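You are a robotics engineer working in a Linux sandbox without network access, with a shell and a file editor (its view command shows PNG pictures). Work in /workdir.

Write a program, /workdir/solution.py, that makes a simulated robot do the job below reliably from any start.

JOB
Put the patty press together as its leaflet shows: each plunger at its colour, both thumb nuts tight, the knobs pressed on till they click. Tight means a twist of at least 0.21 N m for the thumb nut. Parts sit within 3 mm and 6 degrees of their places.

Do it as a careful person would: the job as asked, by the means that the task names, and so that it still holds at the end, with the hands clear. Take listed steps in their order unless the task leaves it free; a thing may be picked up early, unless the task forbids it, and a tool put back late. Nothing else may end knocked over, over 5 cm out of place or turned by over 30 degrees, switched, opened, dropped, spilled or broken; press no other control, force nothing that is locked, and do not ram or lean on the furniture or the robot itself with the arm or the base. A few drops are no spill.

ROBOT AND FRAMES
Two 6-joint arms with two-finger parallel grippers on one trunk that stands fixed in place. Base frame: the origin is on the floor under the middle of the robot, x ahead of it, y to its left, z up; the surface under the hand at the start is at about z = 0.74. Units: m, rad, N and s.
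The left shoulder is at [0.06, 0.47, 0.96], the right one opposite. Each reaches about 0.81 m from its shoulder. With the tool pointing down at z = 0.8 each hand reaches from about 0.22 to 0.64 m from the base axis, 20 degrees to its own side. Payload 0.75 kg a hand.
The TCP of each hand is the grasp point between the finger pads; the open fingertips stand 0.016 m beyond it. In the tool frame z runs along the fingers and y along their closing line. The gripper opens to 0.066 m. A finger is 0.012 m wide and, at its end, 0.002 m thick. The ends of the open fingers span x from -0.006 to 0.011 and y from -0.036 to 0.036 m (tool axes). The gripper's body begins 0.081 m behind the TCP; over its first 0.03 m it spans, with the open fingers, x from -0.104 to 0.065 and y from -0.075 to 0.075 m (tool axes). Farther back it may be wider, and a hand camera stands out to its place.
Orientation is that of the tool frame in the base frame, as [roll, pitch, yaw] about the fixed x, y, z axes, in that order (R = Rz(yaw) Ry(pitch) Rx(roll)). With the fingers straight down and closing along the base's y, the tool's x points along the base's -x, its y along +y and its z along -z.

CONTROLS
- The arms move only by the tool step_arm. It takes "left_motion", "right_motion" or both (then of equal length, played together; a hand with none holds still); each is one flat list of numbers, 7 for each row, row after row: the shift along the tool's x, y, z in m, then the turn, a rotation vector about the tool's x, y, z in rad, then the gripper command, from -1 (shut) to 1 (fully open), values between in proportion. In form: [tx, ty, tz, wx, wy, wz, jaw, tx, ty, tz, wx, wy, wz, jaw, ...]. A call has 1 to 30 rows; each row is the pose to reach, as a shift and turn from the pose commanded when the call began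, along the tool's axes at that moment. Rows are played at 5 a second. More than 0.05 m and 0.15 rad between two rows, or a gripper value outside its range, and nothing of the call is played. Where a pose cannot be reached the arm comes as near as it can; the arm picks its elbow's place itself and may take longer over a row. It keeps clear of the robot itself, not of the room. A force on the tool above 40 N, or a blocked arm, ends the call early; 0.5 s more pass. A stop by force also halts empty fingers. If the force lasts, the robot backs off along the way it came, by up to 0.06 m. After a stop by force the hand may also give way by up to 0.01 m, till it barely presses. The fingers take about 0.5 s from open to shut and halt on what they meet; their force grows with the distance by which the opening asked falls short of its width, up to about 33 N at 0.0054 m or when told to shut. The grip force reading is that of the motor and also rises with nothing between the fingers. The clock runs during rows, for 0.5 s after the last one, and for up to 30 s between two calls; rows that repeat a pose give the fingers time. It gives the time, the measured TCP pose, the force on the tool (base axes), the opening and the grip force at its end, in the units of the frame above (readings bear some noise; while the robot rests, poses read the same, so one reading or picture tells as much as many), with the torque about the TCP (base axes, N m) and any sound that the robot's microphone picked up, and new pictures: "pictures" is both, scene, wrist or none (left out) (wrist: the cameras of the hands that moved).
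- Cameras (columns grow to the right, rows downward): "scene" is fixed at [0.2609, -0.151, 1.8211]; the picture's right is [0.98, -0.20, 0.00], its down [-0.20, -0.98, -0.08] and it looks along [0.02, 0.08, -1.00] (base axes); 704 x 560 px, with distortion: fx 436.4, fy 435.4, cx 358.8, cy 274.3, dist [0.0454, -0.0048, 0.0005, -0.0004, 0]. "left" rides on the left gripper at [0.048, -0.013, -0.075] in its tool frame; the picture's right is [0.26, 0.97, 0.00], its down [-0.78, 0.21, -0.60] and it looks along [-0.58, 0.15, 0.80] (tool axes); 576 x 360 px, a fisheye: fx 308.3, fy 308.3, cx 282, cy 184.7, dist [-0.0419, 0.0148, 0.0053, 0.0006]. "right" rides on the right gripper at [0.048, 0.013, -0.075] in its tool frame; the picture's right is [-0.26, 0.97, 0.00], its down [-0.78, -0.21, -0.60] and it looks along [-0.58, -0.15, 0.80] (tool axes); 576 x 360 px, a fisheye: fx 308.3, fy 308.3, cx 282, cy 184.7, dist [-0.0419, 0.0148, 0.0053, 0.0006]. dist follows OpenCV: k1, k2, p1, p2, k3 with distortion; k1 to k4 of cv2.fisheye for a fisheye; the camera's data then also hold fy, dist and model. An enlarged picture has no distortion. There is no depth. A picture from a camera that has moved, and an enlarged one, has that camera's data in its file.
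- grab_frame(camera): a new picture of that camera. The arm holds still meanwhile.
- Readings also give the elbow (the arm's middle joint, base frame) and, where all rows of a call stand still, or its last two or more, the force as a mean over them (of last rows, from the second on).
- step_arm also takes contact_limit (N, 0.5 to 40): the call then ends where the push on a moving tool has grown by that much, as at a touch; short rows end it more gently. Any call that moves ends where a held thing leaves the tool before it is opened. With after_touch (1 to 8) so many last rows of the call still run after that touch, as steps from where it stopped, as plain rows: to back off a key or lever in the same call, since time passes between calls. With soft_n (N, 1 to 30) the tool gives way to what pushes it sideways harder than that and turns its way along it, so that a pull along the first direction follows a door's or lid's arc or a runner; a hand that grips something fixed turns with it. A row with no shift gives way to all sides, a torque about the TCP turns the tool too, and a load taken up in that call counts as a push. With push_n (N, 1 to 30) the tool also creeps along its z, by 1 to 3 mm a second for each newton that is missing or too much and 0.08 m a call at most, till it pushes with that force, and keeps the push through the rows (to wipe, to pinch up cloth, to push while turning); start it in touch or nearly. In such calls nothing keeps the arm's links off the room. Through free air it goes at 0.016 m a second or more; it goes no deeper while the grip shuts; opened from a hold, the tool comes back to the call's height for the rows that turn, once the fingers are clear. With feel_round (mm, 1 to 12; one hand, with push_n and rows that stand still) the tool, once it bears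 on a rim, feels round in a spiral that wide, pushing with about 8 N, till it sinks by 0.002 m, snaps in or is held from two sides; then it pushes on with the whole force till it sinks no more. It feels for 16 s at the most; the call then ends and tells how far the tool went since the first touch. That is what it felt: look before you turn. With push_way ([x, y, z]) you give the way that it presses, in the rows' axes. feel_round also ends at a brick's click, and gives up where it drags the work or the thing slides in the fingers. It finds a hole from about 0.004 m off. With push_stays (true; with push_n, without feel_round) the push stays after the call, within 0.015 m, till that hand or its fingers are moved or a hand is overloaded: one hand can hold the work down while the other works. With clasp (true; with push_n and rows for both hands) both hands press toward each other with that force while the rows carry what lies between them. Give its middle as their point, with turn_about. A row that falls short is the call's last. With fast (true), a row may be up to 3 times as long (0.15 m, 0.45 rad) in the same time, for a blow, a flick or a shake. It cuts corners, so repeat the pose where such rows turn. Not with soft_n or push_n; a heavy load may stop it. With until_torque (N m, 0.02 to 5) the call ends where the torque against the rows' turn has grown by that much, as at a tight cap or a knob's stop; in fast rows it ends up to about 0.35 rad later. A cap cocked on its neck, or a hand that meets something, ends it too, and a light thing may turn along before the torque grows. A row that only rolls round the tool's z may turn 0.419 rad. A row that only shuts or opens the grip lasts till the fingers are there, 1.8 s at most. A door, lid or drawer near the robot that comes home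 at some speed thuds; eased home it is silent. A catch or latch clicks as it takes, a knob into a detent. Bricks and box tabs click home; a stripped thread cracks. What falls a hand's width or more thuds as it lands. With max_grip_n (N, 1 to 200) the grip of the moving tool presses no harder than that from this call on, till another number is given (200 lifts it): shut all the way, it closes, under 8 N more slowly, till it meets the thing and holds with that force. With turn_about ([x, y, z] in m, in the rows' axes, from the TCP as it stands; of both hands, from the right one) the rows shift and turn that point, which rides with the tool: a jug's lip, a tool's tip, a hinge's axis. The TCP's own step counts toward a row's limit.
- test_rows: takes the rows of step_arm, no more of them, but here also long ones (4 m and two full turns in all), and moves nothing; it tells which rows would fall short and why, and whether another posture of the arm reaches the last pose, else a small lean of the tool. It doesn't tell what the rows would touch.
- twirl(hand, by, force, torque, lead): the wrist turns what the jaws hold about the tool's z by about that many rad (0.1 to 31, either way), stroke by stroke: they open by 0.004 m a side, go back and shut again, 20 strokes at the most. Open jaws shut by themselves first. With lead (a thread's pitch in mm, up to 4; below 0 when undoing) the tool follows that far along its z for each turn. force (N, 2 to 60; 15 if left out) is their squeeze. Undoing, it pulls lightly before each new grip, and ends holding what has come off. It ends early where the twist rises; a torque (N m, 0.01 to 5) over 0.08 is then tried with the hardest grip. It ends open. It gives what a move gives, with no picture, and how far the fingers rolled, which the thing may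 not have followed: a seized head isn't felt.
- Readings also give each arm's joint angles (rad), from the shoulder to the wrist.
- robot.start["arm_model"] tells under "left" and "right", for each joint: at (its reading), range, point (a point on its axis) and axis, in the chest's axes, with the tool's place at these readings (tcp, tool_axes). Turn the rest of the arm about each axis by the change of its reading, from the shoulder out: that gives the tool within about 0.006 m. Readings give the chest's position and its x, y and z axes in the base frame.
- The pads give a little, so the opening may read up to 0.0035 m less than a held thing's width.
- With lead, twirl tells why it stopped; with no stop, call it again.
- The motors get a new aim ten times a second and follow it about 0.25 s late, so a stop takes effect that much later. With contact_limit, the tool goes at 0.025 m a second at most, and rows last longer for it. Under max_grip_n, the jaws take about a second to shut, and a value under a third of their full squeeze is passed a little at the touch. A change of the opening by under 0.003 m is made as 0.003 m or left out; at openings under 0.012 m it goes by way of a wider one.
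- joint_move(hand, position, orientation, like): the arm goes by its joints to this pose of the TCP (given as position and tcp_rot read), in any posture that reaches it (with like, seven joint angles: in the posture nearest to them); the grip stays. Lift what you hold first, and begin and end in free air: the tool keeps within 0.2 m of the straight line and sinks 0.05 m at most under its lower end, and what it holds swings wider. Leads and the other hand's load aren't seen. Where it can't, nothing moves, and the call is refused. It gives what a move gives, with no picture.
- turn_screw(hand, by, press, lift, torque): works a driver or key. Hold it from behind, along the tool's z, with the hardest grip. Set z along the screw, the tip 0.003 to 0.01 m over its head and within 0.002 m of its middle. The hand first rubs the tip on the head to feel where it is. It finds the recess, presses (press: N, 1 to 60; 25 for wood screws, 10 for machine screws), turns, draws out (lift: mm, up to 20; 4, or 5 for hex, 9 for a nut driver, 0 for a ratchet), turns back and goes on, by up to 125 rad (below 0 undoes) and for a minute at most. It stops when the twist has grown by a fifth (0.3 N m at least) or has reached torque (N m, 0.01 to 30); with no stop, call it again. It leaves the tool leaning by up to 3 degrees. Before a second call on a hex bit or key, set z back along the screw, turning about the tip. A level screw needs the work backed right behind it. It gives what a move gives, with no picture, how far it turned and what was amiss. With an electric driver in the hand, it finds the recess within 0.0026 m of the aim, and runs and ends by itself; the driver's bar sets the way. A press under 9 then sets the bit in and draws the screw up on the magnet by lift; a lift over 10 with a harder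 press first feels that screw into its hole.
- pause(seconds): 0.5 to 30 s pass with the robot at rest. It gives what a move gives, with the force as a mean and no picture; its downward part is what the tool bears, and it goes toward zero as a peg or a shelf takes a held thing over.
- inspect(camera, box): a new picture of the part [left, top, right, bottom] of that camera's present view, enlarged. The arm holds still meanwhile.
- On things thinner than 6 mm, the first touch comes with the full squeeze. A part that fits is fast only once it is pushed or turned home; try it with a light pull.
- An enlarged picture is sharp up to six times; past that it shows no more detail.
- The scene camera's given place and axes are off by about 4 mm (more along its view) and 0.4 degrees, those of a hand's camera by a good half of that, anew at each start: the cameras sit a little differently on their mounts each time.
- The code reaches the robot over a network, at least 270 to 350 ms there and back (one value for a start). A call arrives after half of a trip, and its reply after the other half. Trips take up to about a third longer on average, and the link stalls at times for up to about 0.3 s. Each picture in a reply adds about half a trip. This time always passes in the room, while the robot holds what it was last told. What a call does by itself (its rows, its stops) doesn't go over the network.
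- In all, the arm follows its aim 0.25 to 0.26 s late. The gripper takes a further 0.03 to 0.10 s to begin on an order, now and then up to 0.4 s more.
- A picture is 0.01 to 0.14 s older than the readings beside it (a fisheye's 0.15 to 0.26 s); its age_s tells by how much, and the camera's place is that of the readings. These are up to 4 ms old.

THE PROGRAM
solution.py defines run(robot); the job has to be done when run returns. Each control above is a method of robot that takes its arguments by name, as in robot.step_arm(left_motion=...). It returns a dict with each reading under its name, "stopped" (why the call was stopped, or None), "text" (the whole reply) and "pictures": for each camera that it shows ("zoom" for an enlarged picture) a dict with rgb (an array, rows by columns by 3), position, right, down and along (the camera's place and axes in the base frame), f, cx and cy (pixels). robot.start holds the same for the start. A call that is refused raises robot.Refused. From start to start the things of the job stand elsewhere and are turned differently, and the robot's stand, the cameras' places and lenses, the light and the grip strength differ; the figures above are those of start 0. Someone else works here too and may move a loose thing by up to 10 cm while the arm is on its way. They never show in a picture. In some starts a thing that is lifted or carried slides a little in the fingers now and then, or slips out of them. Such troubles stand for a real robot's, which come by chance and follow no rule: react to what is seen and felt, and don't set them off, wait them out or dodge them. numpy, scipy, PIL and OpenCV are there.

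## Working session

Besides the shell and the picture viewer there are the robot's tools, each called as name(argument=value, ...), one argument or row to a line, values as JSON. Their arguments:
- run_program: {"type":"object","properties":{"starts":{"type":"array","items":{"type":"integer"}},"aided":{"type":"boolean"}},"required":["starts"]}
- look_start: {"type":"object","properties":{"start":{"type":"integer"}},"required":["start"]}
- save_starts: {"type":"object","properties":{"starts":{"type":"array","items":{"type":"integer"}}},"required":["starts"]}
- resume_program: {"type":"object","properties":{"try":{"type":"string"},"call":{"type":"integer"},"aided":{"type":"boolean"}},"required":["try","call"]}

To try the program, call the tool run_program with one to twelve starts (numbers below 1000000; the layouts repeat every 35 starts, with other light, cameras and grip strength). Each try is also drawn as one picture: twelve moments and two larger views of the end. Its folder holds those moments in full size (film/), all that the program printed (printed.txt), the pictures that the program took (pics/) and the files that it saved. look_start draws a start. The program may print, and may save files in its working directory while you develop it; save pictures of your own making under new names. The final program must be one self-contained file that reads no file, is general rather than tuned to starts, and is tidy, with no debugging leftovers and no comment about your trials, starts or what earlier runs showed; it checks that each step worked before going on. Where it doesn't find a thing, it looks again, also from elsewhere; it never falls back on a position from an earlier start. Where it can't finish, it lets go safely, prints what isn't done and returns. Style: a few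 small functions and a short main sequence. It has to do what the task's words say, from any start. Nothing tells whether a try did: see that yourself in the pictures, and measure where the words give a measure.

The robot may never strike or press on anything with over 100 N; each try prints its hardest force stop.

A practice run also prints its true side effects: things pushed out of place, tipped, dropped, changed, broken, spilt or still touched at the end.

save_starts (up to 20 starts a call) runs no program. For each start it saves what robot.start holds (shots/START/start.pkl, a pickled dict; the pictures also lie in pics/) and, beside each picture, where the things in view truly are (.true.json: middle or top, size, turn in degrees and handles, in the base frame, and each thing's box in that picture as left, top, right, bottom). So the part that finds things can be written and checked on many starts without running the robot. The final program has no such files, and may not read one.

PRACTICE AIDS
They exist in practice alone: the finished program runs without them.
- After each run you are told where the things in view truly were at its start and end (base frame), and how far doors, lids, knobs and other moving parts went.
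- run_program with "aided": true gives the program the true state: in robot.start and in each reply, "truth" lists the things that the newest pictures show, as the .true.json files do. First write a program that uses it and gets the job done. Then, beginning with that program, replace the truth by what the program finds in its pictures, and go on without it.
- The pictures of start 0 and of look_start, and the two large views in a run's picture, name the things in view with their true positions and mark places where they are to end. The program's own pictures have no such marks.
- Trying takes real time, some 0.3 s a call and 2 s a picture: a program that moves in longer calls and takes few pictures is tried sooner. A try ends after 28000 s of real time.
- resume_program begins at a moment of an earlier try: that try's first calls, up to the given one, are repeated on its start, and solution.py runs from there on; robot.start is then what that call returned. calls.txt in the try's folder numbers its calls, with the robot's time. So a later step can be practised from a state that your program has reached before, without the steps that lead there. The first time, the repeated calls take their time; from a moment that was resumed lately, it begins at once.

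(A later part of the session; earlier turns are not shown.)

```bash
cd /workdir; cat src/h_bench.py
```

```text
# ---------------------------------------------------------------- the bench: the map and both arms

# where a hand looks round from: its reach, its swing from the way to the base, its lean and its spin
OUTLOOKS = [(0.4, 0, 0.17, 0), (0.5, 0, 0.35, 0.6), (0.52, 0, 0.1, -0.6), (0.5, 0.4, 0.1, 0), (0.3, 0.6, 0, 0), (0.3, -0.2, 0, 0)]
# where to try beside a seat: along the camera's line of sight, in which it judges worst, and across it
PECKS = MM * np.array([(0, 0), (0, 0), (-1.5, 0), (1.5, 0), (0, 1.4), (0, -1.4), (-3, 0), (3, 0),
                       (-1.6, 2), (1.6, -2), (-1.6, -2), (1.6, 2)])
OVER_ALL, WAITS = TABLE + 0.155, ((0.28, 0.6), (0.06, 0.22))


def rest_pose(arm, plan):
    """Of the poses in which an arm may wait, the one that hides the least of the table from the scene camera."""
    middle, side = norm((plan.xy - (0.5, 0)) / (0.27, 0.47), np.inf, axis=2) < 1, np.sign(arm.shoulder[1])
    poses = [grasp_pose((x, side * y, 1.04), np.arctan2(side * y - arm.shoulder[1], x - arm.shoulder[0]), 0) for x, y in WAITS]
    return min(poses, key=lambda tool: max(0.03, plan.hidden_by(arm.limbs(tool))[middle].mean()))


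def centred(frame, guide):
    """The frame, shifted level till it stands over the middle of another part's top."""
    return shifted(frame, (carry(guide.frame, guide.height * UP) - frame[:3, 3]) * (1, 1, 0))


def steps_down(rim):
    """The heights by which a part goes home from a rim, in short steps at first."""
    return [aim for aim in np.r_[rim - 3 * MM, np.arange(rim - 7 * MM, 0, -12 * MM)] if aim > 1.5 * MM] + [-1.5 * MM]


class Bench(Body):
    def __init__(self, robot):
        super().__init__(robot)
        self.base, self.parts, self.bare, self.undone = None, [], [], []
        self.foreign = Foreign(np.zeros(Plan.xy.shape[:2], bool))
        self.rests = {arm: rest_pose(arm, Plan([View(robot.start['pictures']['scene'])])) for arm in self.arms}

    @property
    def things(self):
        return list(filter(None, [self.base, *self.parts]))

    @property
    def complete(self):
        return len(self.things) == ALL_THINGS

    @property
    def loose(self):
        return [part for part in self.parts if not part.fitted]

    def cloud(self, *without):
        return np.r_[cloud_of([thing for thing in self.things if thing not in without]), self.foreign.cloud, STAND]

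    def travel(self, arm, end, look=False):
        """Takes a hand over everything to a pose."""
        return self.glide([arm], [route(arm, end, self.cloud(arm.held))], look)

    def resting(self, arm):
        return not self.things or norm(gap(arm.tool, self.rests[arm])[:3]) < 0.05

    def park(self, but=()):
        """Takes the hands out of the way; a joint move there puts a stopped arm's command right again."""
        for arm in self.arms:
            if arm not in but and not self.resting(arm):
                self.travel(arm, self.rests[arm])
            if arm not in but and arm.jolted:
                self.joint_move(arm, self.rests[arm])

    def overview(self):
        """Enlarged pictures of the whole working area from above."""
        self.park()
        whole = View(self.robot.grab_frame(camera='scene')['pictures']['scene'])
        xs, ys = (np.linspace(low, high, count) for low, high, count in zip(*AREA, (3, 5)))
        views = []
        for x, y in product(zip(xs - 0.01, xs[1:] + 0.01), zip(ys - 0.01, ys[1:] + 0.01)):
            pixels = np.clip(whole.project(np.array(list(product(x, y, (TABLE, TABLE + 0.05))))), 0, whole.size)
            box = np.r_[pixels.min(0), pixels.max(0)].astype(int)
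            if (box[2:] - box[:2]).min() > 30:
                views.append(View(self.robot.inspect(camera='scene', box=box.tolist())['pictures']['zoom'], whole.wood))
        return Plan(views)

    def take_in(self, plan, hiders=()):
        self.base = self.base or find_base(plan)
        self.parts += find_parts(plan, [*self.things, *hiders], self.foreign)

    def survey(self):
        """Maps the base, the loose parts, the bare table and other people's things; the hands seek what is lacking."""
        plan = self.overview()
        self.parts = [part for part in self.parts
                      if part.fitted or part.upright and settle(plan.views, part, self.things).quality > 0.5]
        log('survey kept', len(self.parts))  # dev
        self.take_in(plan)
        self.bare = plan.xy[::12, ::12][band_mean(plan.likeness('wood', 0), 0, 45)[::12, ::12] > 0.85]
        log('survey', len(self.parts), self.base and self.base.place, [(str(p), tilt_of(p.frame) / DEG, p.place * 1e3) for p in self.loose if tilt_of(p.frame) > .1 or p.place[2] > TABLE + .005])  # dev
        note('map', self.things)  # dev
        for arm, outlook in product(self.arms, OUTLOOKS):
            if self.things and not self.complete and (sight := self.look_round(arm, *outlook)).located:
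                self.take_in(Plan([sight.view]), sight.hiders())
                log('search', len(self.parts), self.base and self.base.place)  # dev
        if self.base is None:
            raise Missed('the base is not in sight')
        if self.complete or not self.foreign.cells.any():
            self.foreign = Foreign(foreign_cells(plan, self.things))

    def look(self, arm, reply):
        """Takes in a hand's picture: how it holds its part, and where it truly is."""
        sight = Sight(arm, reply['pictures'][arm.side])
        if arm.held is None:
            sight.find_mount()
        elif not arm.holding:
            raise Missed(f'the {arm.held} is not in the hand')
        else:
            arm.grip_seen = sight.find_grip()
        if not sight.locate(self.things, wide=arm.seen_at is None):
            sight.locate(self.things, wide=True)
        note('sight', sight, self.things)  # dev
        return sight

    def look_round(self, arm, reach, swing, lean, spin):
        middle = self.base.place if self.base else np.mean([part.place for part in self.parts], 0)
        heading = np.arctan2(*(middle - arm.shoulder)[1::-1]) + swing * np.sign(arm.shoulder[1])
        place = np.r_[arm.shoulder[:2] + reach * turn(UP * heading)[:2, 0], TABLE + 0.19]
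        self.park(but=[arm])
        return self.look(arm, self.travel(arm, grasp_pose(place, heading + spin, lean), look=True))

    def find_feet(self):
        """Lets each arm learn its errors from a few looks at the base."""
        for arm in self.arms:
            for outlook in OUTLOOKS[:3] if arm.seen_at is None else ():
                self.look_round(arm, *outlook)

    def approach(self, part, team):
        """Finds a part again with each hand's camera and brings the open fingers round it."""
        def tools(clear=None):
            ends = [part.frame @ inv(grip) for grip in grips]
            return ends if clear is None else [arm.drawn_in(backed(end, way_out(part, part.frame, end) + clear))
                                               for arm, end in zip(arms, ends)]

        def find(arm, reply):
            belief = arm.error, arm.doubt
            if self.look(arm, reply).refit(part, self.things) < 0.4:
                arm.error, arm.doubt = belief
                raise Missed(f'the {part} is not where it was')
        arms, grips = [hold.arm for hold in team], [inv(hold.tool) @ part.frame for hold in team]
        self.park(but=arms)
        for index, (arm, hold) in enumerate(zip(arms, team)):
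            arm.jaws, arm.opening, arm.aim = hold.jaws, hold.jaws.opening, tools()[index]
            find(arm, self.travel(arm, tools(4 * MM + HOVER)[index], look=True))
        reply = self.move(arms, tools(4 * MM), look=True)
        for arm in arms:
            find(arm, reply)
        self.align(arms, tools(3 * MM), 1.2 * MM)
        self.play(arms, line_paths(arms, tools(), 4 * MM))
        log('descent', [gap(arm.tool, end)[:3] * 1e3 for arm, end in zip(arms, tools())])  # dev
        if any(norm(gap(arm.tool, end)[:3]) > 8 * MM for arm, end in zip(arms, tools())):
            raise Missed(f'the fingers met something beside the {part}')
        self.align(arms, tools(), 1.2 * MM)

    def pinch(self, arms, part):
        self.set_jaws(arms, 0.0)
        log('closed', [arm.width * 1e3 for arm in arms])  # dev
        if not all(arm.holding for arm in arms):
            raise Missed(f'the fingers missed the {part}')

    def grasp(self, arms, part):
        self.pinch(arms, part)
        part.origin = part.frame
        for arm in arms:
            arm.held, arm.grip = part, inv(arm.tool) @ part.frame

    def over(self, arms, goal, height):
        """The poses of the tools that hold the part this high over its goal."""
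        return [arm.drawn_in(shifted(goal @ inv(arm.grip), height * UP)) for arm in arms]

    def height_over(self, arms, goal):
        return max((arm.tool @ arm.grip - goal)[2, 3] for arm in arms)

    def bring(self, arms, goal, height):
        """Takes the held part to a height over its goal, minding that it may slide down on the way; gives the last reply."""
        self.move(arms, [shifted(arm.tool, 20 * MM * UP) for arm in arms])
        if len(arms) == 1:
            extra = max(0, arms[0].slack - HOVER)
            reply = self.travel(arms[0], self.over(arms, goal, height + extra)[0], look=True)
            if not extra:
                return reply
            self.look(arms[0], reply)
        else:
            self.move(arms, [shifted(arm.tool, (OVER_ALL - (arm.tool @ arm.grip)[2, 3]) * UP) for arm in arms])
            self.move(arms, self.over(arms, goal, OVER_ALL - goal[2, 3]))
        return self.move(arms, self.over(arms, goal, height), look=True)

    def lower(self, arms, goal, aims):
        """Lowers the held part through some heights over its goal till it stays behind; gives the height that is left."""
        for aim in aims:
            self.play(arms, line_paths(arms, self.over(arms, goal, aim), 3 * MM))
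            left = self.height_over(arms, goal)
            log('lower', aim * 1e3, [gap(goal, arm.tool @ arm.grip)[:3] * 1e3 for arm in arms])  # dev
            if left - aim > 4 * MM:
                break
        return left

    def wiggle(self, arms, goal):
        """Leads the held part round in small circles while pressing it lightly down; gives the height that is left."""
        height, angles = self.height_over(arms, goal), np.arange(23) * 36 * DEG
        radii = np.interp(angles, np.array([0, 2, 10, 13, 20, 22]) * 36 * DEG, np.array([0, 1.2, 1.5, 2.5, 2.5, 0]) * MM)
        rows = [self.over(arms, shifted(goal, radius * turn(UP * angle)[:, 0]), height) for radius, angle in zip(radii, angles)]
        self.play(arms, [[arm.joints_for(row[index]) for row in rows] for index, arm in enumerate(arms)], [-4 * UP] * len(rows))
        log('wiggle', height * 1e3, [gap(goal, arm.tool @ arm.grip)[:3] * 1e3 for arm in arms])  # dev
        return self.height_over(arms, goal)

    def insert(self, arms, goal, entry, guided, guide=None):
        """Lowers the held part onto its goal, trying beside it where it stays higher than guided; gives its frame."""
        left, reply = entry, self.bring(arms, goal, entry + HOVER)
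        for along, across in PECKS:
            sights = [self.look(arm, reply) for arm in arms]
            if not any(arm.grip_seen for arm in arms):
                raise Missed(f'the {arms[0].held} has shifted in the fingers')
            if guide:
                sights[0].refit(guide, self.things)
                goal = centred(goal, guide)
            reply = self.move(arms, self.over(arms, goal, left + 7 * MM), look=True)
            for arm, end in zip(arms, self.over(arms, goal, 0)):
                self.look(arm, reply)
                arm.aim = end
            closing = arms[0].tool[:3, 1]
            aim = shifted(goal, along * np.cross(UP, closing) + across * closing)
            self.align(arms, self.over(arms, aim, left + 4 * MM))
            note('aligned', self)  # dev
            left = self.lower(arms, aim, steps_down(left))
            if left >= guided:
                left = self.lower(arms, aim, steps_down(self.wiggle(arms, aim)))
            if left < guided:
                return shifted(aim, left * UP)
            reply = self.move(arms, [shifted(arm.tool, 12 * MM * UP) for arm in arms], look=True)
        raise Missed(f'the {arms[0].held} does not go on')

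    def set_down(self, arms, goal):
        """Takes the held part to a place on the table, and feels for the table from as high as the part may hang."""
        reply = self.bring(arms, goal, HOVER)
        for arm in arms:
            self.look(arm, reply)
        height = max(6 * MM + arm.slack * (not arm.grip_seen) for arm in arms)
        self.align(arms, self.over(arms, goal, height), 1.2 * MM)
        self.lower(arms, goal, np.arange(height - 4 * MM, -9 * MM, -3 * MM))
        return goal

    def let_go(self, arms, part):
        """Opens the fingers and backs them off the part; gives the last reply."""
        self.set_jaws(arms, arms[0].jaws.opening)
        for arm in arms:
            arm.held, arm.load = None, 0.0
        return self.move(arms, [backed(arm.tool, way_out(part, part.frame, arm.tool) + 14 * MM) for arm in arms], look=True)

    def clear_hands(self):
        """Puts back what the hands still hold and lifts them off the work; they shun their last aims from now on."""
        arms = [arm for arm in self.arms if arm.held and arm.holding]
        if arms:
            with suppress(Missed):
                arms[0].held.frame = self.set_down(arms, arms[0].held.origin)
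        for arm in self.arms:
            if not self.resting(arm):
                arm.shunned += [arm.aim] * (arm.aim is not None)
                arm.held, arm.load, arm.aim = None, 0.0, None
                self.set_jaws([arm], min(WIDEST, max(arm.width + 10 * MM, arm.opening)))
                self.move([arm], [backed(arm.tool, 40 * MM)])
```

```bash
cd /workdir; cat src/i_job.py
```

```text
# ---------------------------------------------------------------- the job

# kind: the heights (mm over the table) of its foot when it is home, meets its first guide and is safely guided
SEATS = {'disc': (14, 22, 17.5), 'ring': (14, 29, 22), 'plunger': (29, 56, 46), 'spacer': (14, 97, 70), 'bar': (69, 133, 75),
         'nut': (81, 97, 92), 'knob': (123, 133, 129)}
PLACES = {'spacer': POSTS, 'bar': (0,), 'nut': POSTS}
GUIDES = {'ring': 'disc', 'plunger': 'ring', 'knob': 'plunger'}
PITCH, TIGHT, CLICK, AWKWARD = 1.25 * MM, 0.25, 'snap', 10
# the span, the pace and the torque limit of a slow stroke in which the fingers slide round a snug nut
LAST_TWIST = 35 * DEG, 0.025, 2 * TIGHT
Leg = namedtuple('Leg', 'cost part team seated')
NO_LEG = Leg(np.inf, None, [], False)


def fitted_at(bench, kind, frame):
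    return next((part for part in bench.parts
                 if part.fitted and part.kind == kind and norm(gap(part.frame, frame)[:2]) < 0.02), None)


def seat_of(bench, kind, y):
    """Where a part's foot belongs."""
    seat = bench.base.frame @ pose((0, y * MM, SEATS[kind][0] * MM))
    guide = fitted_at(bench, GUIDES.get(kind), seat)
    return centred(seat, guide) if guide else seat


def free_spots(bench, part, *arms):
    """Places on bare table to set a part down at, the handiest for these arms first."""
    def distance(spot):
        return max(norm(spot - arm.shoulder[:2]) for arm in arms)
    cloud, spots = bench.cloud(part)[:, :2], []
    for spot in sorted(bench.bare, key=lambda spot: abs(distance(spot) - 0.4) + 0.5 * norm(spot - bench.base.place[:2])):
        if norm(cloud - spot, axis=1).min() > 0.05 and all(norm(spot - other) > 0.05 for other in spots):
            spots.append(spot)
    return [np.r_[spot, TABLE] for spot in spots if distance(spot) < 0.72][:20]


def cheapest(legs):
    return min(legs, key=lambda leg: leg.cost, default=NO_LEG)


def seating_leg(bench, part, seat, cloud):
    """The next leg of an upright part's way: straight to its seat, or else to a spot from where that is easier."""
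    home, entry, _ = np.array(SEATS[part.kind]) * MM
    starts = {arm: Stances(arm, part, part.frame, cloud) for arm in bench.arms}
    ends = {arm: (Strokes if part.kind == 'nut' else Stances)(arm, part, seat, cloud, entry - home + 8 * MM) for arm in bench.arms}
    holds = [best_hold(starts[arm], ends[arm]) for arm in bench.arms]
    if part.kind == 'bar':
        return Leg(max(hold.cost for hold in holds), part, holds, True)
    legs = [Leg(hold.cost, part, [hold], True) for hold in holds]
    for first, second in product(bench.arms, repeat=2):
        toll = 2 + 4 * part.moves
        least = (best_hold(starts[first], starts[first]).cost + best_hold(ends[second], ends[second]).cost) / 2 + toll
        if least < cheapest(legs).cost - 1:
            for spot in free_spots(bench, part, first, second):
                hold = best_hold(starts[first], Stances(first, part, pose(spot), cloud))
                if hold.cost + toll < cheapest(legs).cost:
                    onward = best_hold(Stances(second, part, pose(spot), cloud), ends[second])
                    legs.append(Leg(hold.cost + toll + onward.cost, part, [hold], False))
    return cheapest(legs)


def righting_leg(bench, part, cloud):
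    """The next leg of a fallen part's way, a quarter turn at a time, to standing upright on a free spot."""
    legs = []
    for arm in bench.arms:
        start = Stances(arm, part, part.frame, cloud)
        for spot in free_spots(bench, part, arm)[:6] if best_hold(start, start).arm else ():
            rests = [(0, Stances(arm, part, part.resting(tilt, 0, spot).frame, cloud)) for tilt in {0, 180 * (part.kind in TUBES)}]
            for tilt in RESTS[part.kind]:
                trials = [part.resting(tilt, yaw, spot) for yaw in HEADINGS[::3 if tilt < 180 else 36]]
                stances = [Stances(arm, part, trial.frame, cloud) for trial in trials if clearance([trial], cloud) > 10 * MM]
                rests += [(min(best_hold(stance, rest).cost + cost + 4 for cost, rest in rests), stance) for stance in stances]
            holds = [(cost, best_hold(start, rest)) for cost, rest in rests if cost < cheapest(legs).cost]
            legs += [Leg(hold.cost + cost, part, [hold], False) for cost, hold in holds]
    return cheapest(legs)


def endwise_leg(bench, part, cloud):
    """A leg that takes a lying spacer to a free spot, for a better hold there."""
    holds = [best_hold(Endwise(arm, part, cloud), Endwise(arm, part, cloud, spot))
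             for arm in bench.arms for spot in free_spots(bench, part, arm)[:3]]
    return cheapest(Leg(hold.cost + 15, part, [hold], False) for hold in holds)


def best_leg(bench, part, seat, cloud):
    if part.upright:
        return seating_leg(bench, part, seat, cloud)
    return cheapest([righting_leg(bench, part, cloud), endwise_leg(bench, part, cloud) if part.kind == 'spacer' else NO_LEG])


def aside_leg(bench, part):
    """A leg that takes a part to a free spot within easy reach."""
    legs, cloud = [], bench.cloud(part)
    for arm in bench.arms:
        start = Stances(arm, part, part.frame, cloud)
        spots = [spot for spot in free_spots(bench, part, arm) if norm(spot - part.place) > 0.08]
        for spot in spots if best_hold(start, start).arm else ():
            hold = best_hold(start, Stances(arm, part, pose(spot), cloud))
            legs.append(Leg(hold.cost, part, [hold], False))
    return cheapest(legs)


def clearing_leg(bench, part, seat):
    """A leg that takes a neighbour, which bars the way to a part, somewhere else."""
    legs = []
    for other in sorted(bench.loose, key=lambda other: norm(other.place - part.place))[1:5]:
        if other.kind != 'bar' and other.moves < 2 and norm(other.place - part.place) < 0.2:
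            leg = aside_leg(bench, other)
            legs.append(leg._replace(cost=leg.cost + 3 + best_leg(bench, part, seat, bench.cloud(part, other)).cost))
    return cheapest(legs)


def pairings(bench, kind):
    """The empty seats of a kind with the loose parts that suit them; fallen parts come first, then the hardest."""
    seats = {y: seat_of(bench, kind, y) for y in PLACES.get(kind, PEGS)}
    seats = {y: seat for y, seat in seats.items() if not fitted_at(bench, kind, seat)}

    def strain(part, y):
        if part.tone in COLOURS and part.tone != bench.base.labels[PEGS.index(y)]:
            return np.inf
        return min(max(norm(spot - arm.shoulder) for spot in (part.place, seats[y][:3, 3])) for arm in bench.arms) ** 6
    options = [list(zip(parts, seats)) for parts in permutations([part for part in bench.loose if part.kind == kind], len(seats))]
    options = [pairs for pairs in options if sum(strain(*pair) for pair in pairs) < np.inf]
    if not options:
        raise Missed(f'a {kind} is missing')
    pairs = min(options, key=lambda pairs: sum(strain(*pair) for pair in pairs))
    pairs.sort(key=lambda pair: -strain(*pair) - tilt_of(pair[0].frame) - 50 * pair[0].place[2])
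    return [(part, seats[y]) for part, y in pairs]


def cut_off(bench, kind):
    """The loose parts that would be much harder to pick up after a step of the leaflet than before it."""
    def effort(part, cloud):
        return min(best_hold(*[Stances(arm, part, part.frame, cloud)] * 2).cost for arm in bench.arms)
    before = bench.cloud(*bench.loose)
    after = np.r_[before, cloud_of([Part(kind, None, seat_of(bench, kind, y)) for y in PLACES.get(kind, PEGS)])]
    near = [part for part in bench.loose if part.kind != 'bar' and not part.moves and overlap(part, bench.base, 0.14)]
    return [part for part in near if effort(part, after) > max(AWKWARD, effort(part, before) + 3)]


def useful_legs(bench, kind, pairs):
    """Legs that would serve a step, the most wanted first: no part may be left where it will be cut off."""
    urgent = cut_off(bench, kind)
    pairs = sorted(pairs, key=lambda pair: pair[0] not in urgent)
    yield from (aside_leg(bench, part) for part in urgent if part is not pairs[0][0])
    for part, seat in pairs:
        yield best_leg(bench, part, seat, bench.cloud(part))
        yield aside_leg(bench, part) if part in urgent else NO_LEG
    yield from (clearing_leg(bench, part, seat) for part, seat in pairs)


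def next_leg(bench, kind):
    """What to carry next in a step of the leaflet, and how; None once all its seats are filled."""
    pairs, legs = pairings(bench, kind), []
    if not pairs:
        return None
    for leg in useful_legs(bench, kind, pairs):
        legs.append(leg)
        if leg.cost < AWKWARD + 15 * (not leg.seated):
            break
    leg = cheapest(legs)
    if leg.cost == np.inf:
        raise Missed(f'no way was found to bring a {kind} to its place')
    log('plan', str(leg.part), leg.cost, [(hold.arm.side, 180 - tilt_of(hold.tool) / DEG, 180 - tilt_of(hold.end) / DEG, hold.arm.joints_for(hold.tool)[[2, 5]], hold.arm.joints_for(hold.end)[[2, 5]]) for hold in leg.team], 'relay' * (not leg.seated))  # dev
    return leg


def carry_out(bench, leg):
    """Takes a part along one leg of its way, and checks that it ends there."""
    part, arms = leg.part, [hold.arm for hold in leg.team]
    goal = leg.team[0].end @ inv(leg.team[0].tool) @ part.frame
    guide, (home, entry, guided) = fitted_at(bench, GUIDES.get(part.kind), goal), np.array(SEATS[part.kind]) * MM
    bench.approach(part, leg.team)
    bench.grasp(arms, part)
    bench.heard, part.moves = '', part.moves + 1
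    try:
        reached = bench.insert(arms, goal, entry - home, guided - home, guide) if leg.seated else bench.set_down(arms, goal)
    finally:
        part.frame = goal
    note('state', bench)  # dev
    part.frame, part.fitted = reached if part.kind == 'nut' else shifted(reached, (goal - reached)[2, 3] * UP), leg.seated
    part.fast = CLICK in bench.heard
    reply = bench.let_go(arms, part)
    quality = max([bench.look(arm, reply).refit(part, bench.things) for arm in arms])
    log('placed', str(part), gap(goal, reached)[:3] * 1e3, quality, truth_of(part.kind, goal))  # dev
    if quality < 0.3:
        part.fitted = part.fast
        raise Missed(f'the {part} is not where it was put')


def stance_at(bench, part, family, frame, rise):
    """The best hand and pose, of a family of stances, to work on a part at a frame."""
    cloud = bench.cloud(part)
    stances = [family(arm, part, frame, cloud, rise) for arm in bench.arms]
    hold, stance = min(((best_hold(stance, stance), stance) for stance in stances), key=lambda pair: pair[0].cost)
    if hold.arm is None:
        raise Missed(f'the {part} is out of reach')
    return hold, stance


def stroke(bench, arm, nut, start, span, pace=0.12, torque=TIGHT):
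    """Grips the nut at a pose and turns it by span at most; gives the angle, and whether its twist ended the turn."""
    bench.pinch([arm], nut)
    nut.snug = False
    try:
        bench.play([arm], line_paths([arm], [screwed(start, nut.frame, span)], 10 * MM, pace), until_torque=torque)
        angle, tight = span, False
    except Twisted:
        angle, tight = -gap(start, arm.tool)[5], True
    log('stroke', angle / DEG, tight, arm.torque, arm.width * 1e3, gap(screwed(start, nut.frame, angle), arm.tool)[:3] * 1e3, truth_of('nut', nut.frame))  # dev
    bench.set_jaws([arm], arm.jaws.opening)
    return angle, tight


def tighten(bench, nut):
    """Runs a nut down its post till its twist stops the hand, which leaves it snug.

    A snug nut first gets all the twist that the fingers can give. It is fast if the next stroke is soon stopped too.
    """
    seat = pose([*nut.place[:2], TABLE + SEATS['nut'][0] * MM], nut.frame[:3, :3])
    hold, strokes = stance_at(bench, nut, Strokes, seat, 9 * MM)
    arm, grip = hold.arm, inv(hold.tool) @ seat
    span = best_stroke([strokes.cost(screwed(hold.tool, seat, angle)) for angle in HEADINGS[:14]])[1]
    log('tighten', arm.side, -np.arcsin(hold.tool[2, 0]) / DEG, span / DEG, hold.cost)  # dev
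    bench.approach(nut, [hold._replace(tool=nut.frame @ inv(grip))])
    turned, tight = 0.0, False
    while not tight and turned < 8 * 2 * np.pi:
        if turned:
            bench.play([arm], line_paths([arm], [nut.frame @ inv(grip)], 10 * MM, 0.12))
            bench.align([arm], [nut.frame @ inv(grip)], 1.2 * MM)
        angle, tight = stroke(bench, arm, nut, nut.frame @ inv(grip), *(LAST_TWIST if nut.snug else [span]))
        turned += angle
        nut.frame = shifted(nut.frame, -min((nut.frame - seat)[2, 3], angle * PITCH / (2 * np.pi)) * UP)
    bench.let_go([arm], nut)
    bench.park()
    nut.snug = tight and (nut.frame - seat)[2, 3] < 3 * MM
    nut.fast = not tight or nut.snug and turned < LAST_TWIST[0] + 45 * DEG
    bench.undone += ['a nut does not feel tight'] * (not tight)


def press_on(bench, knob):
    """Grips a knob that rests on its plunger and presses it down, ever harder till it clicks."""
    hold, _ = stance_at(bench, knob, Stances, knob.frame, 5 * MM)
    arm = hold.arm
    bench.approach(knob, [hold])
    bench.pinch([arm], knob)
    bench.heard, still = '', [arm.joints] * 2
    try:
        for force in range(4, 37, 4):
            if CLICK not in bench.heard:
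                bench.play([arm], [still], [-force * UP] * 2)
                log('press', force, gap(arm.tool_at(still[0]), arm.tool)[:3] * 1e3, arm.width * 1e3, truth_of('knob', knob.frame))  # dev
    finally:
        knob.fast = CLICK in bench.heard
    bench.play([arm], [still])
    bench.let_go([arm], knob)
    if not knob.fast:
        raise Missed(f'the {knob} did not click')


def go_on(bench, kind):
    """Does the next thing in a step of the leaflet; tells whether there was one."""
    fasten = {'nut': tighten, 'knob': press_on}.get(kind)
    slack = [part for part in bench.parts if fasten and part.kind == kind and part.fitted and not part.fast]
    note('state', bench)  # dev
    if slack:
        fasten(bench, slack[0])
    elif leg := next_leg(bench, kind):
        carry_out(bench, leg)
        if not leg.seated:
            bench.survey()
    return bool(slack or leg)


def fit_all(bench, kind):
    """Does one step of the leaflet, and starts it afresh from what is then seen whenever something goes amiss."""
    for attempt in range(7):
        try:
            if attempt:
                bench.clear_hands()
            bench.survey()
            bench.find_feet()
            if not all(go_on(bench, kind) for _ in range(16)):
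                return
        except (Missed, ValueError) as trouble:
            print(f'Looking again: {trouble}.')
            log('MISSED', trouble, '' if isinstance(trouble, Missed) else __import__('traceback').format_exc())  # dev
            note('state', bench)  # dev
    raise Failed(f'not every {kind} could be fitted')


def run(robot):
    robot = Rec(robot)  # dev
    bench, steps = Bench(robot), list(SEATS)
    try:
        while steps:
            fit_all(bench, steps[0])
            steps.pop(0)
    except Failed as trouble:
        bench.undone += [str(trouble), *(f'no {kind} is on' for kind in steps[1:])]
        with suppress(Missed):
            bench.clear_hands()
    with suppress(Missed):
        bench.park()
    print(f'Not done: {"; ".join(bench.undone)}.' if bench.undone else 'The patty press is put together.')
```

```bash
cd /workdir; cat src/e_arm.py; cat src/a_geom.py
```

```text
# ---------------------------------------------------------------- the arms

SHOULDERS = {'left': np.array([0.06, 0.47, 0.96]), 'right': np.array([0.06, -0.47, 0.96])}
UPPER, CRANK, FORE, HAND = np.hypot(0.05955, 0.3), np.arctan2(0.05955, 0.3), 0.3, 0.1997
AXES = np.eye(3)[[2, 1, 1, 2, 1, 2]]
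LINKS = np.array([(0, 0, 0), (0.05955, 0, 0.3), (0, 0, FORE), (0, 0, 0), (0, 0, HAND), (0, 0, 0)])
LOWEST, HIGHEST = np.array([(-2.9, 2.9), (-1.7, 1.24), (CRANK + 0.42, 2.6), (-2.0, 2.0), (0.2, 2.12), (-2.92, 2.92)]).T
STIFFNESS = np.array([70.0, 265.0, 230.0, 30.0, 75.0, 20.0])
Jaws = namedtuple('Jaws', 'width opening')
WIDEST, PINCH, TIP = 0.066, np.array([2, 0, 10]) * MM, np.array([2.3, 0, 16.9]) * MM


def chain(shoulder, joints):
    """The frame after each link; the last one is the tool's."""
    frames = [pose(shoulder)]
    for angle, axis, link in zip(joints, AXES, LINKS):
        axes = turn(axis * angle)
        frames.append(frames[-1] @ pose(axes @ link, axes))
    return frames[1:]


def jacobian(shoulder, joints):
    frames = np.array(chain(shoulder, joints))
    axes = np.einsum('nij,nj->ni', frames[:, :3, :3], AXES)
    return np.c_[np.cross(axes, frames[-1, :3, 3] - np.r_[[shoulder], frames[:-1, :3, 3]]), axes].T


def solve(shoulder, tool):
    """The joint angles for a pose of the tool, with the elbow up; out of reach, the elbow comes out straight."""
    x, y, z = wrist = tool[:3, 3] - HAND * tool[:3, 2] - shoulder
    bend = np.arccos(np.clip((wrist @ wrist - UPPER ** 2 - FORE ** 2) / (2 * UPPER * FORE), -1, 1))
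    heading = np.arctan2(y, x)
    upper = np.arctan2(np.hypot(x, y), z) - np.arctan2(FORE * np.sin(bend), UPPER + FORE * np.cos(bend))
    rest = turn((0, -upper - bend, 0)) @ turn((0, 0, -heading)) @ tool[:3, :3]
    return np.array([heading, upper - CRANK, bend + CRANK, np.arctan2(rest[1, 2], rest[0, 2]),
                     np.arccos(np.clip(rest[2, 2], -1, 1)), np.arctan2(rest[2, 1], -rest[2, 0])])


def sag_and_play(joints):
    """How far each joint hangs past its command, and how far friction holds it off that."""
    fore = FORE * np.sin(joints[1] + joints[2])
    out = UPPER * np.sin(joints[1] + CRANK) + fore
    return (np.array([0, 0.043 * out, 0.031 * fore + 0.013 * np.sin(joints[1] + joints[2] + joints[4]), 0, 0, 0]),
            np.array([0.0044, 0.0015 + 0.0217 * out, 0.005, 0.0014, 0.001, 0.0046]))


class Arm:
    """What is known of one arm. Its error holds six joint offsets and a shift, which turn readings into the map's poses."""

    def __init__(self, side, reply):
        self.side, self.shoulder = side, SHOULDERS[side]
        self.error, self.doubt = np.zeros(9), np.diag(np.square([0.02, 0.02, 0.02, 0.05, 0.05, 0.05] + [0.008] * 3))
        self.opening, self.load, self.held, self.grip, self.jolted = WIDEST, 0.0, None, None, True
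        self.lens_shifts, self.wood, self.seen_at = [], 140 * WOOD, None
        self.aim, self.jaws, self.shunned, self.grip_seen = None, None, [], False
        self.read(reply)
        self.command = self.reading

    def read(self, reply):
        axes = Rotation.from_euler('xyz', reply[f'{self.side}_tcp_rot']).as_matrix()
        self.reading, self.width = pose(reply[f'{self.side}_position'], axes), reply[f'{self.side}_width']
        self.joints, self.torque = solve(self.shoulder, self.reading), np.array(reply[f'{self.side}_wrist_torque'])

    @property
    def tool(self):
        return self.tool_at(self.joints)

    @property
    def holding(self):
        return self.opening == 0 and abs(self.width - self.jaws.width + 1.5 * MM) < 4 * MM

    @property
    def slack(self):
        """How far the held part could slide down and still be held."""
        return max(0, self.held.at(self.tool @ self.grip).corners[:, 2].max() - carry(self.tool, TIP)[2])

    def tool_at(self, joints):
        return shifted(chain(self.shoulder, joints + self.error[:6])[-1], self.error[6:])

    def joints_for(self, tool):
        return solve(self.shoulder, shifted(tool, -self.error[6:])) - self.error[:6]

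    def reaches(self, tool, spare=0.0):
        joints = self.joints_for(tool)
        return np.all((joints > LOWEST + spare) & (joints < HIGHEST - spare))

    def drawn_in(self, tool):
        """The pose, drawn level toward the shoulder as far as needed to reach it."""
        inward = (self.shoulder - tool[:3, 3]) * (1, 1, 0)
        for _ in range(60):
            if self.joints_for(tool)[2] > LOWEST[2]:
                break
            tool = shifted(tool, 0.004 * inward)
        return tool

    def give(self, joints, force):
        """How far the joints give under a force at the tool."""
        return jacobian(self.shoulder, joints)[:3].T @ force / STIFFNESS

    def commands(self, path, pushes):
        """The poses to command so that the joints follow a path while the tool pushes with these forces.

        Each joint is led by its friction the way it goes; the last pose lets the lead go.
        """
        way, before, result = np.zeros(6), self.joints, []
        for index, (joints, push) in enumerate(zip(path, pushes)):
            way = np.clip(way + (joints - before) / 0.0015, -1, 1) * (index < len(path) - 1)
            sag, play = sag_and_play(joints)
            aim = joints - sag + play * way + self.give(joints, push + self.load * UP)
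            result.append(chain(self.shoulder, np.clip(aim, LOWEST - 0.1, HIGHEST - 0.02))[-1])
            before = joints
        return result

    def weigh(self, aim):
        """Learns what the hand bears from how far it hangs under its aim."""
        drop = (self.tool_at(aim) - self.tool)[2, 3]
        self.load += 0.7 * np.clip(drop / (jacobian(self.shoulder, aim)[2] @ self.give(aim, UP)), -3, 3)
        self.load = np.clip(self.load, -3, 6)

    def fingers(self, tool, width):
        return [Part('finger', 'black', tool @ np.diag([1, side, 1, 1]) @ pose([0, width / 2, 0])) for side in (1, -1)]

    def body(self, tool, width):
        return self.fingers(tool, width) + [Part('hand', 'black', tool)]

    def limbs(self, tool):
        links = chain(self.shoulder, solve(self.shoulder, tool))[1:3]
        return [Part('link', 'black', frame) for frame in links] + self.body(tool, WIDEST)


def eased(length, step):
    """Shares of a way, one for each row, that start and end gently and never step farther than this."""
    count = int(np.ceil(length / step))
    speeds = np.r_[0.3, 0.7, np.ones(count - 2), 0.7, 0.3] if count > 2 else np.ones(count + 1)
    return np.cumsum(speeds) / speeds.sum()


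def joint_path(arm, stops):
    """Rows of joint angles through some stops."""
    path = []
    for start, end in zip(stops, stops[1:]):
        sweep = [jacobian(arm.shoulder, joints) @ (end - start) for joints in (start, (start + end) / 2, end)]
        length = max(max(norm(six[:3]) / 0.033, norm(six[3:]) / 0.115) for six in sweep)
        path += [start + share * (end - start) for share in eased(length, 1.0)] if length > 0.02 else [end]
    return path


def line_paths(arms, ends, step, spin=0.08):
    """Rows of joint angles for each arm, that take the points between the fingertips along straight lines together."""
    sixes = [gap(arm.tool @ pose(PINCH), end @ pose(PINCH)) for arm, end in zip(arms, ends)]
    shares = eased(max(max(norm(six[:3]) / step, norm(six[3:]) / spin) for six in sixes), 1.0)
    return [[arm.joints_for(arm.drawn_in(twist(share * six, carry(arm.tool, PINCH)) @ arm.tool)) for share in shares]
            for arm, six in zip(arms, sixes)]


def short_steps(rows):
    """The rows of poses (one for each arm) that follow the first, with more between those that lie too far apart."""
    for starts, ends in zip(rows, rows[1:]):
        sixes = [gap(start, end) for start, end in zip(starts, ends)]
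        count = 1 + int(max(max(norm(six[:3]) / 0.047, norm(six[3:]) / 0.14) for six in sixes))
        for share in np.arange(1, count + 1) / count:
            yield [twist(share * six, start[:3, 3]) @ start for start, six in zip(starts, sixes)]


class Body:
    """The robot's calls, in terms of the arms."""

    def __init__(self, robot):
        self.robot, self.heard = robot, ''
        self.arms = [Arm(side, robot.start) for side in SHOULDERS]

    def call(self, name, **arguments):
        try:
            reply = getattr(self.robot, name)(**arguments)
        except self.robot.Refused as refusal:
            raise Missed(str(refusal)) from refusal
        self.heard += str(reply.get('heard') or '')
        for arm in self.arms:
            arm.read(reply)
        if extra := [l for l in reply['text'].splitlines() if not l.startswith(('left', 'right', 'chest', 'time'))]: log('TEXT', extra)  # dev
        return reply

    def joint_move(self, arm, reading):
        self.call('joint_move', hand=arm.side, position=reading[:3, 3].tolist(),
                  orientation=Rotation.from_matrix(reading[:3, :3]).as_euler('xyz').tolist())
        arm.command, arm.jolted = reading, False

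    def play(self, arms, paths, pushes=None, look=False, **options):
        """Plays rows of joint angles, one path for each arm, and comes to rest at their ends."""
        paths = [list(path) + [path[-1]] * 3 for path in paths]
        pushes = np.zeros((len(paths[0]), 3)) if pushes is None else list(pushes) + [pushes[-1]] * 3
        plans = list(short_steps(np.stack([[arm.command, *arm.commands(path, pushes)] for arm, path in zip(arms, paths)], 1)))
        calls = np.array_split(plans, -(-len(plans) // 26))
        for rows in calls:
            motions = {f'{arm.side}_motion': [float(x) for command in rows[:, index] for x in self.row(arm, command)]
                       for index, arm in enumerate(arms)}
            reply = self.call('step_arm', pictures='wrist' if look and rows is calls[-1] else 'none', **motions, **options)
            stopped = reply['stopped'] or 'a hand fell short of its aim' * ('out of reach' in reply['text'])
            for arm, command in zip(arms, rows[-1]):
                arm.command = arm.commands([arm.joints], [0 * UP])[0] if stopped else command
                arm.jolted |= bool(stopped)
            if stopped:
                raise (Twisted if 'torque' in stopped else Missed)(stopped)
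        return reply

    @staticmethod
    def row(arm, command):
        step = inv(arm.command) @ command
        return [*step[:3, 3], *turn_of(step[:3, :3]), max(-1.0, 2 * arm.opening / WIDEST - 1)]

    def glide(self, arms, paths, look=False):
        """Plays paths through free air, and checks that the hands get to their ends."""
        reply = self.play(arms, paths, look=look)
        for arm, path in zip(arms, paths):
            if (off := norm(gap(arm.tool, arm.tool_at(path[-1]))[:3])) > 6 * MM: log('OFF', off * 1e3, arm.jolted)  # dev
            if norm(gap(arm.tool, arm.tool_at(path[-1]))[:3]) > 14 * MM and not arm.jolted:
                raise Missed(f'the {arm.side} hand met something')
            arm.weigh(path[-1])
        return reply

    def move(self, arms, ends, step=0.012, look=False):
        return self.glide(arms, line_paths(arms, ends, step), look)

    def align(self, arms, ends, within=0.6 * MM):
        """Moves till the readings put each tool right over its end."""
        for _ in range(5):
            self.move(arms, ends, 0.008)
            misses = np.array([gap(arm.tool, end) for arm, end in zip(arms, ends)])
            if norm(misses[:, :2], axis=1).max() < within and abs(misses[:, 2]).max() < 3 * within:
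                break
        log('align', _, misses * 1e3, [arm.load for arm in arms])  # dev

    def set_jaws(self, arms, opening):
        for arm in arms:
            arm.opening = opening
        return self.call('step_arm', pictures='none',
                         **{f'{arm.side}_motion': self.row(arm, arm.command) * 3 for arm in arms})
"""Assembles the patty press as its leaflet shows.

The scene camera maps the parts. Each hand finds its own true pose by fitting that map to its camera's
pictures, and is steered joint by joint with its sag and friction allowed for.
"""
from collections import namedtuple
from contextlib import suppress
from itertools import permutations, product

import cv2
import numpy as np
from scipy.ndimage import binary_fill_holes, distance_transform_edt
from scipy.spatial import ConvexHull
from scipy.spatial.transform import Rotation

MM, DEG = 1e-3, np.pi / 180
TABLE = 0.74
UP = np.array([0.0, 0.0, 1.0])
inv, norm = np.linalg.inv, np.linalg.norm


class Failed(Exception):
    """A step that could not be done."""


class Missed(Exception):
    """A thing was not where the map or the hand should have it."""


class Twisted(Missed):
    """A turn was ended by the twist against it."""


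# ---------------------------------------------------------------- poses

def turn(vector):
    return cv2.Rodrigues(np.array(vector, float))[0]


def turn_of(matrix):
    return Rotation.from_matrix(matrix).as_rotvec()


def pose(position=(0, 0, 0), axes=np.eye(3)):
    result = np.eye(4)
    result[:3, :3], result[:3, 3] = axes, position
    return result


def carry(frame, points):
    return np.asarray(points, float) @ frame[:3, :3].T + frame[:3, 3]


def shifted(frame, by):
    return pose(by) @ frame


def backed(tool, by):
    return tool @ pose([0, 0, -by])


def twist(six, pivot):
    """The motion that turns by six[3:] about the pivot and then shifts by six[:3]."""
    axes = turn(six[3:])
    return pose(pivot + six[:3] - axes @ pivot, axes)


def gap(start, end):
    """The shift and the turn from one pose to another, in the base's axes."""
    return np.r_[end[:3, 3] - start[:3, 3], turn_of(end[:3, :3] @ start[:3, :3].T)]


def tilt_of(frame):
    return np.arccos(np.clip(frame[2, 2], -1, 1))
```

```bash
cd /workdir; ls runs | tail -20; cat dev/sm.py; grep -n "lower\|wiggle\|MISSED\|placed\|plan" runs/044*212*/log.txt | head -80
```

```text
041_start147
041_start151
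041_start187
041_start198
041_start199
041_start212
041_start223
041_start253
041_start81
041_start85
042_start147
042_start177
042_start179
042_start186
042_start217
043_start186
044_start199
044_start212
044_start229
044_start81
import sys,re,glob,os
for pat in sys.argv[1:]:
  for d in sorted(glob.glob(f'/workdir/runs/{pat}')):
    out=[];pecks=0;q=1;strokes=[];heard=set()
    for l in open(d+'/log.txt'):
        w=l.split(); n,k=w[0],w[1] if len(w)>1 else ''
        if k=='plan': cur=re.match(r'\d+ plan ([a-z ]+) [\d.]+',l).group(1).split()[-1][:2]+'*'*('relay' in l); pecks=0; q=1; n0=n; last=1e9
        elif k=='lower':
            a=float(w[2]); pecks+=a>=last or last==1e9; last=a
        elif k=='refit': q=min(q,float(re.search(r' ([\d.]+) \[',l).group(1)))
        elif k=='placed': out.append(cur+(f'({pecks}@{n0})' if pecks>1 else '')+(f'[q{q}@{n0}]' if q<.5 else ''))
        elif k=='MISSED': out.append(f'\n   !{n} '+' '.join(w[2:])+'\n   ')
        elif k=='stroke':
            strokes.append(float(w[2]))
            if w[3]=='True': out.append(f'T{sum(strokes):.0f}:{w[6][:-1]}'); strokes=[]
        elif k=='press': pf=w[2]; out=out[:-1] if out[-1].startswith('P') else out; out.append('P'+pf)
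        elif k=='TEXT' and 'heard' in l: heard|=set(re.findall(r'heard: (\w+)',l))
        elif k=='search': out.append('S'+w[2])
    print(os.path.basename(d),' '.join(out),heard,re.findall(r'stops so far.{0,34}',open(d+'/log.txt').read())[-1:])
22:19 plan disc 2.58 [[left 0.00 0.00 [2.07 -2.57] [1.53 -2.58]]] relay
39:31 lower 2.00 [[-0.43 1.11 2.65]]
40:32 lower -1.00 [[0.96 -0.83 1.02]]
41:33 lower -4.00 [[1.66 -1.09 0.59]]
45:35 placed disc [0.00 0.00 0.00] 0.95 true [0.326, 0.073, 0.747] tilt 0 yaw 140.0
49:46 plan disc 3.02 [[left 20.00 20.00 [1.77 0.72] [0.90 0.51]]] relay
65:59 lower 2.00 [[-0.61 -0.79 3.42]]
66:60 lower -1.00 [[-0.31 -1.19 -0.81]]
67:61 lower -4.00 [[0.57 -0.71 -2.05]]
68:62 lower -7.00 [[0.39 -2.02 -3.62]]
72:64 placed disc [0.00 0.00 0.00] 0.92 true [0.325, -0.103, 0.747] tilt 0 yaw -160.0
76:75 plan disc 4.98 [[left 24.00 24.00 [0.85 -2.13] [0.69 -2.39]]] 
95:89 lower 5.00 [[0.95 -1.33 7.47]]
96:90 lower -1.50 [[1.04 -1.72 7.21]]
97:91 wiggle 7.21 [[-0.41 -0.28 6.76]]
98:92 lower 3.76 [[0.53 -1.41 7.23]]
99:93 lower -1.50 [[1.45 -1.55 7.43]]
105:98 lower 4.43 [[0.70 -0.46 6.90]]
106:99 lower -1.50 [[1.98 -1.77 7.24]]
107:100 wiggle 7.24 [[0.93 -0.01 6.77]]
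108:101 lower 3.77 [[1.02 -0.20 7.17]]
109:102 lower -1.50 [[2.28 -1.42 7.31]]
115:110 lower 4.31 [[1.21 -1.64 10.47]]
116:111 wiggle 10.47 [[-1.39 0.67 8.43]]
117:112 lower 5.43 [[0.11 -1.01 7.07]]
118:113 lower -1.50 [[1.18 -2.39 7.22]]
124:121 lower 4.22 [[0.30 -0.62 7.35]]
125:122 lower -1.50 [[1.20 -0.59 7.17]]
126:123 wiggle 7.17 [[-0.24 0.59 6.06]]
127:124 lower 3.06 [[0.67 -0.35 6.58]]
128:125 lower -1.50 [[0.85 -0.55 6.90]]
134:133 lower 3.90 [[1.55 -0.65 6.78]]
135:134 lower -1.50 [[2.47 -1.74 7.01]]
136:135 wiggle 7.01 [[-0.01 1.39 6.72]]
137:136 lower 3.72 [[1.33 -1.29 6.83]]
138:137 lower -1.50 [[0.99 -0.90 6.92]]
144:145 lower 3.92 [[-0.34 -0.29 7.49]]
145:146 lower -1.50 [[0.73 -1.52 7.22]]
146:147 wiggle 7.22 [[-2.14 1.09 6.53]]
147:148 lower 3.53 [[0.47 -1.39 7.18]]
148:149 lower -1.50 [[0.67 -1.69 7.42]]
154:157 lower 4.42 [[-0.02 0.46 5.08]]
155:158 lower -1.50 [[0.83 -0.70 3.51]]
156:159 wiggle 3.51 [[0.54 -0.86 3.48]]
157:160 lower -1.50 [[-0.13 -0.97 3.70]]
163:164 lower -1.50 [[1.46 -0.51 7.88]]
164:165 wiggle 7.88 [[0.29 1.21 6.42]]
165:166 lower 3.42 [[0.93 0.82 6.70]]
166:167 lower -1.50 [[0.93 0.74 6.85]]
172:175 lower 3.85 [[1.70 0.12 6.95]]
173:176 lower -1.50 [[1.87 -0.04 7.18]]
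174:177 wiggle 7.18 [[1.81 0.63 6.82]]
175:178 lower 3.82 [[2.13 0.57 6.81]]
176:179 lower -1.50 [[2.16 0.46 6.81]]
183:186 lower 3.81 [[0.88 0.04 9.04]]
184:187 wiggle 9.04 [[-0.83 0.99 9.03]]
185:188 lower 6.03 [[0.37 -0.79 9.09]]
186:189 lower 2.03 [[0.28 -0.95 9.43]]
192:195 lower 6.43 [[1.06 -1.73 15.09]]
193:196 wiggle 15.09 [[-1.30 1.87 8.36]]
194:197 lower 5.36 [[0.04 -0.11 7.34]]
195:198 lower -1.50 [[3.10 -1.72 8.36]]
201:203 lower 5.36 [[0.50 0.10 7.89]]
202:204 lower -1.50 [[2.25 -1.16 8.22]]
203:205 wiggle 8.22 [[1.02 2.32 7.60]]
204:206 lower 4.60 [[1.37 -0.01 8.18]]
205:207 lower -1.50 [[2.16 -1.40 8.54]]
206:208 MISSED the disc does not go on 
211:212 lower 2.00 [[1.04 0.60 2.66]]
212:213 lower -1.00 [[1.39 0.08 2.89]]
213:214 lower -4.00 [[2.39 0.02 2.51]]
217:227 plan disc 5.82 [[left 24.00 24.00 [0.84 -2.12] [0.70 -2.38]]] 
230:235 MISSED stopped in row 6 (left hand): the held thing left the tool; the commanded pose is now the measured one 
234:249 plan disc 6.86 [[left 24.00 24.00 [0.88 -2.12] [0.71 -2.39]]] 
253:261 lower 5.00 [[-0.01 -0.29 7.13]]
254:262 lower -1.50 [[0.69 -2.81 5.27]]
255:263 wiggle 5.27 [[-0.97 1.31 2.12]]
256:264 lower -1.50 [[0.02 0.19 0.83]]
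260:266 placed disc [0.00 0.00 0.83] 1.00 true [0.52, -0.009, 0.761] tilt 0 yaw 160.0
261:266 plan disc 0.43 [[right 12.00 12.00 [0.86 -0.84] [0.86 -0.64]]] 
```

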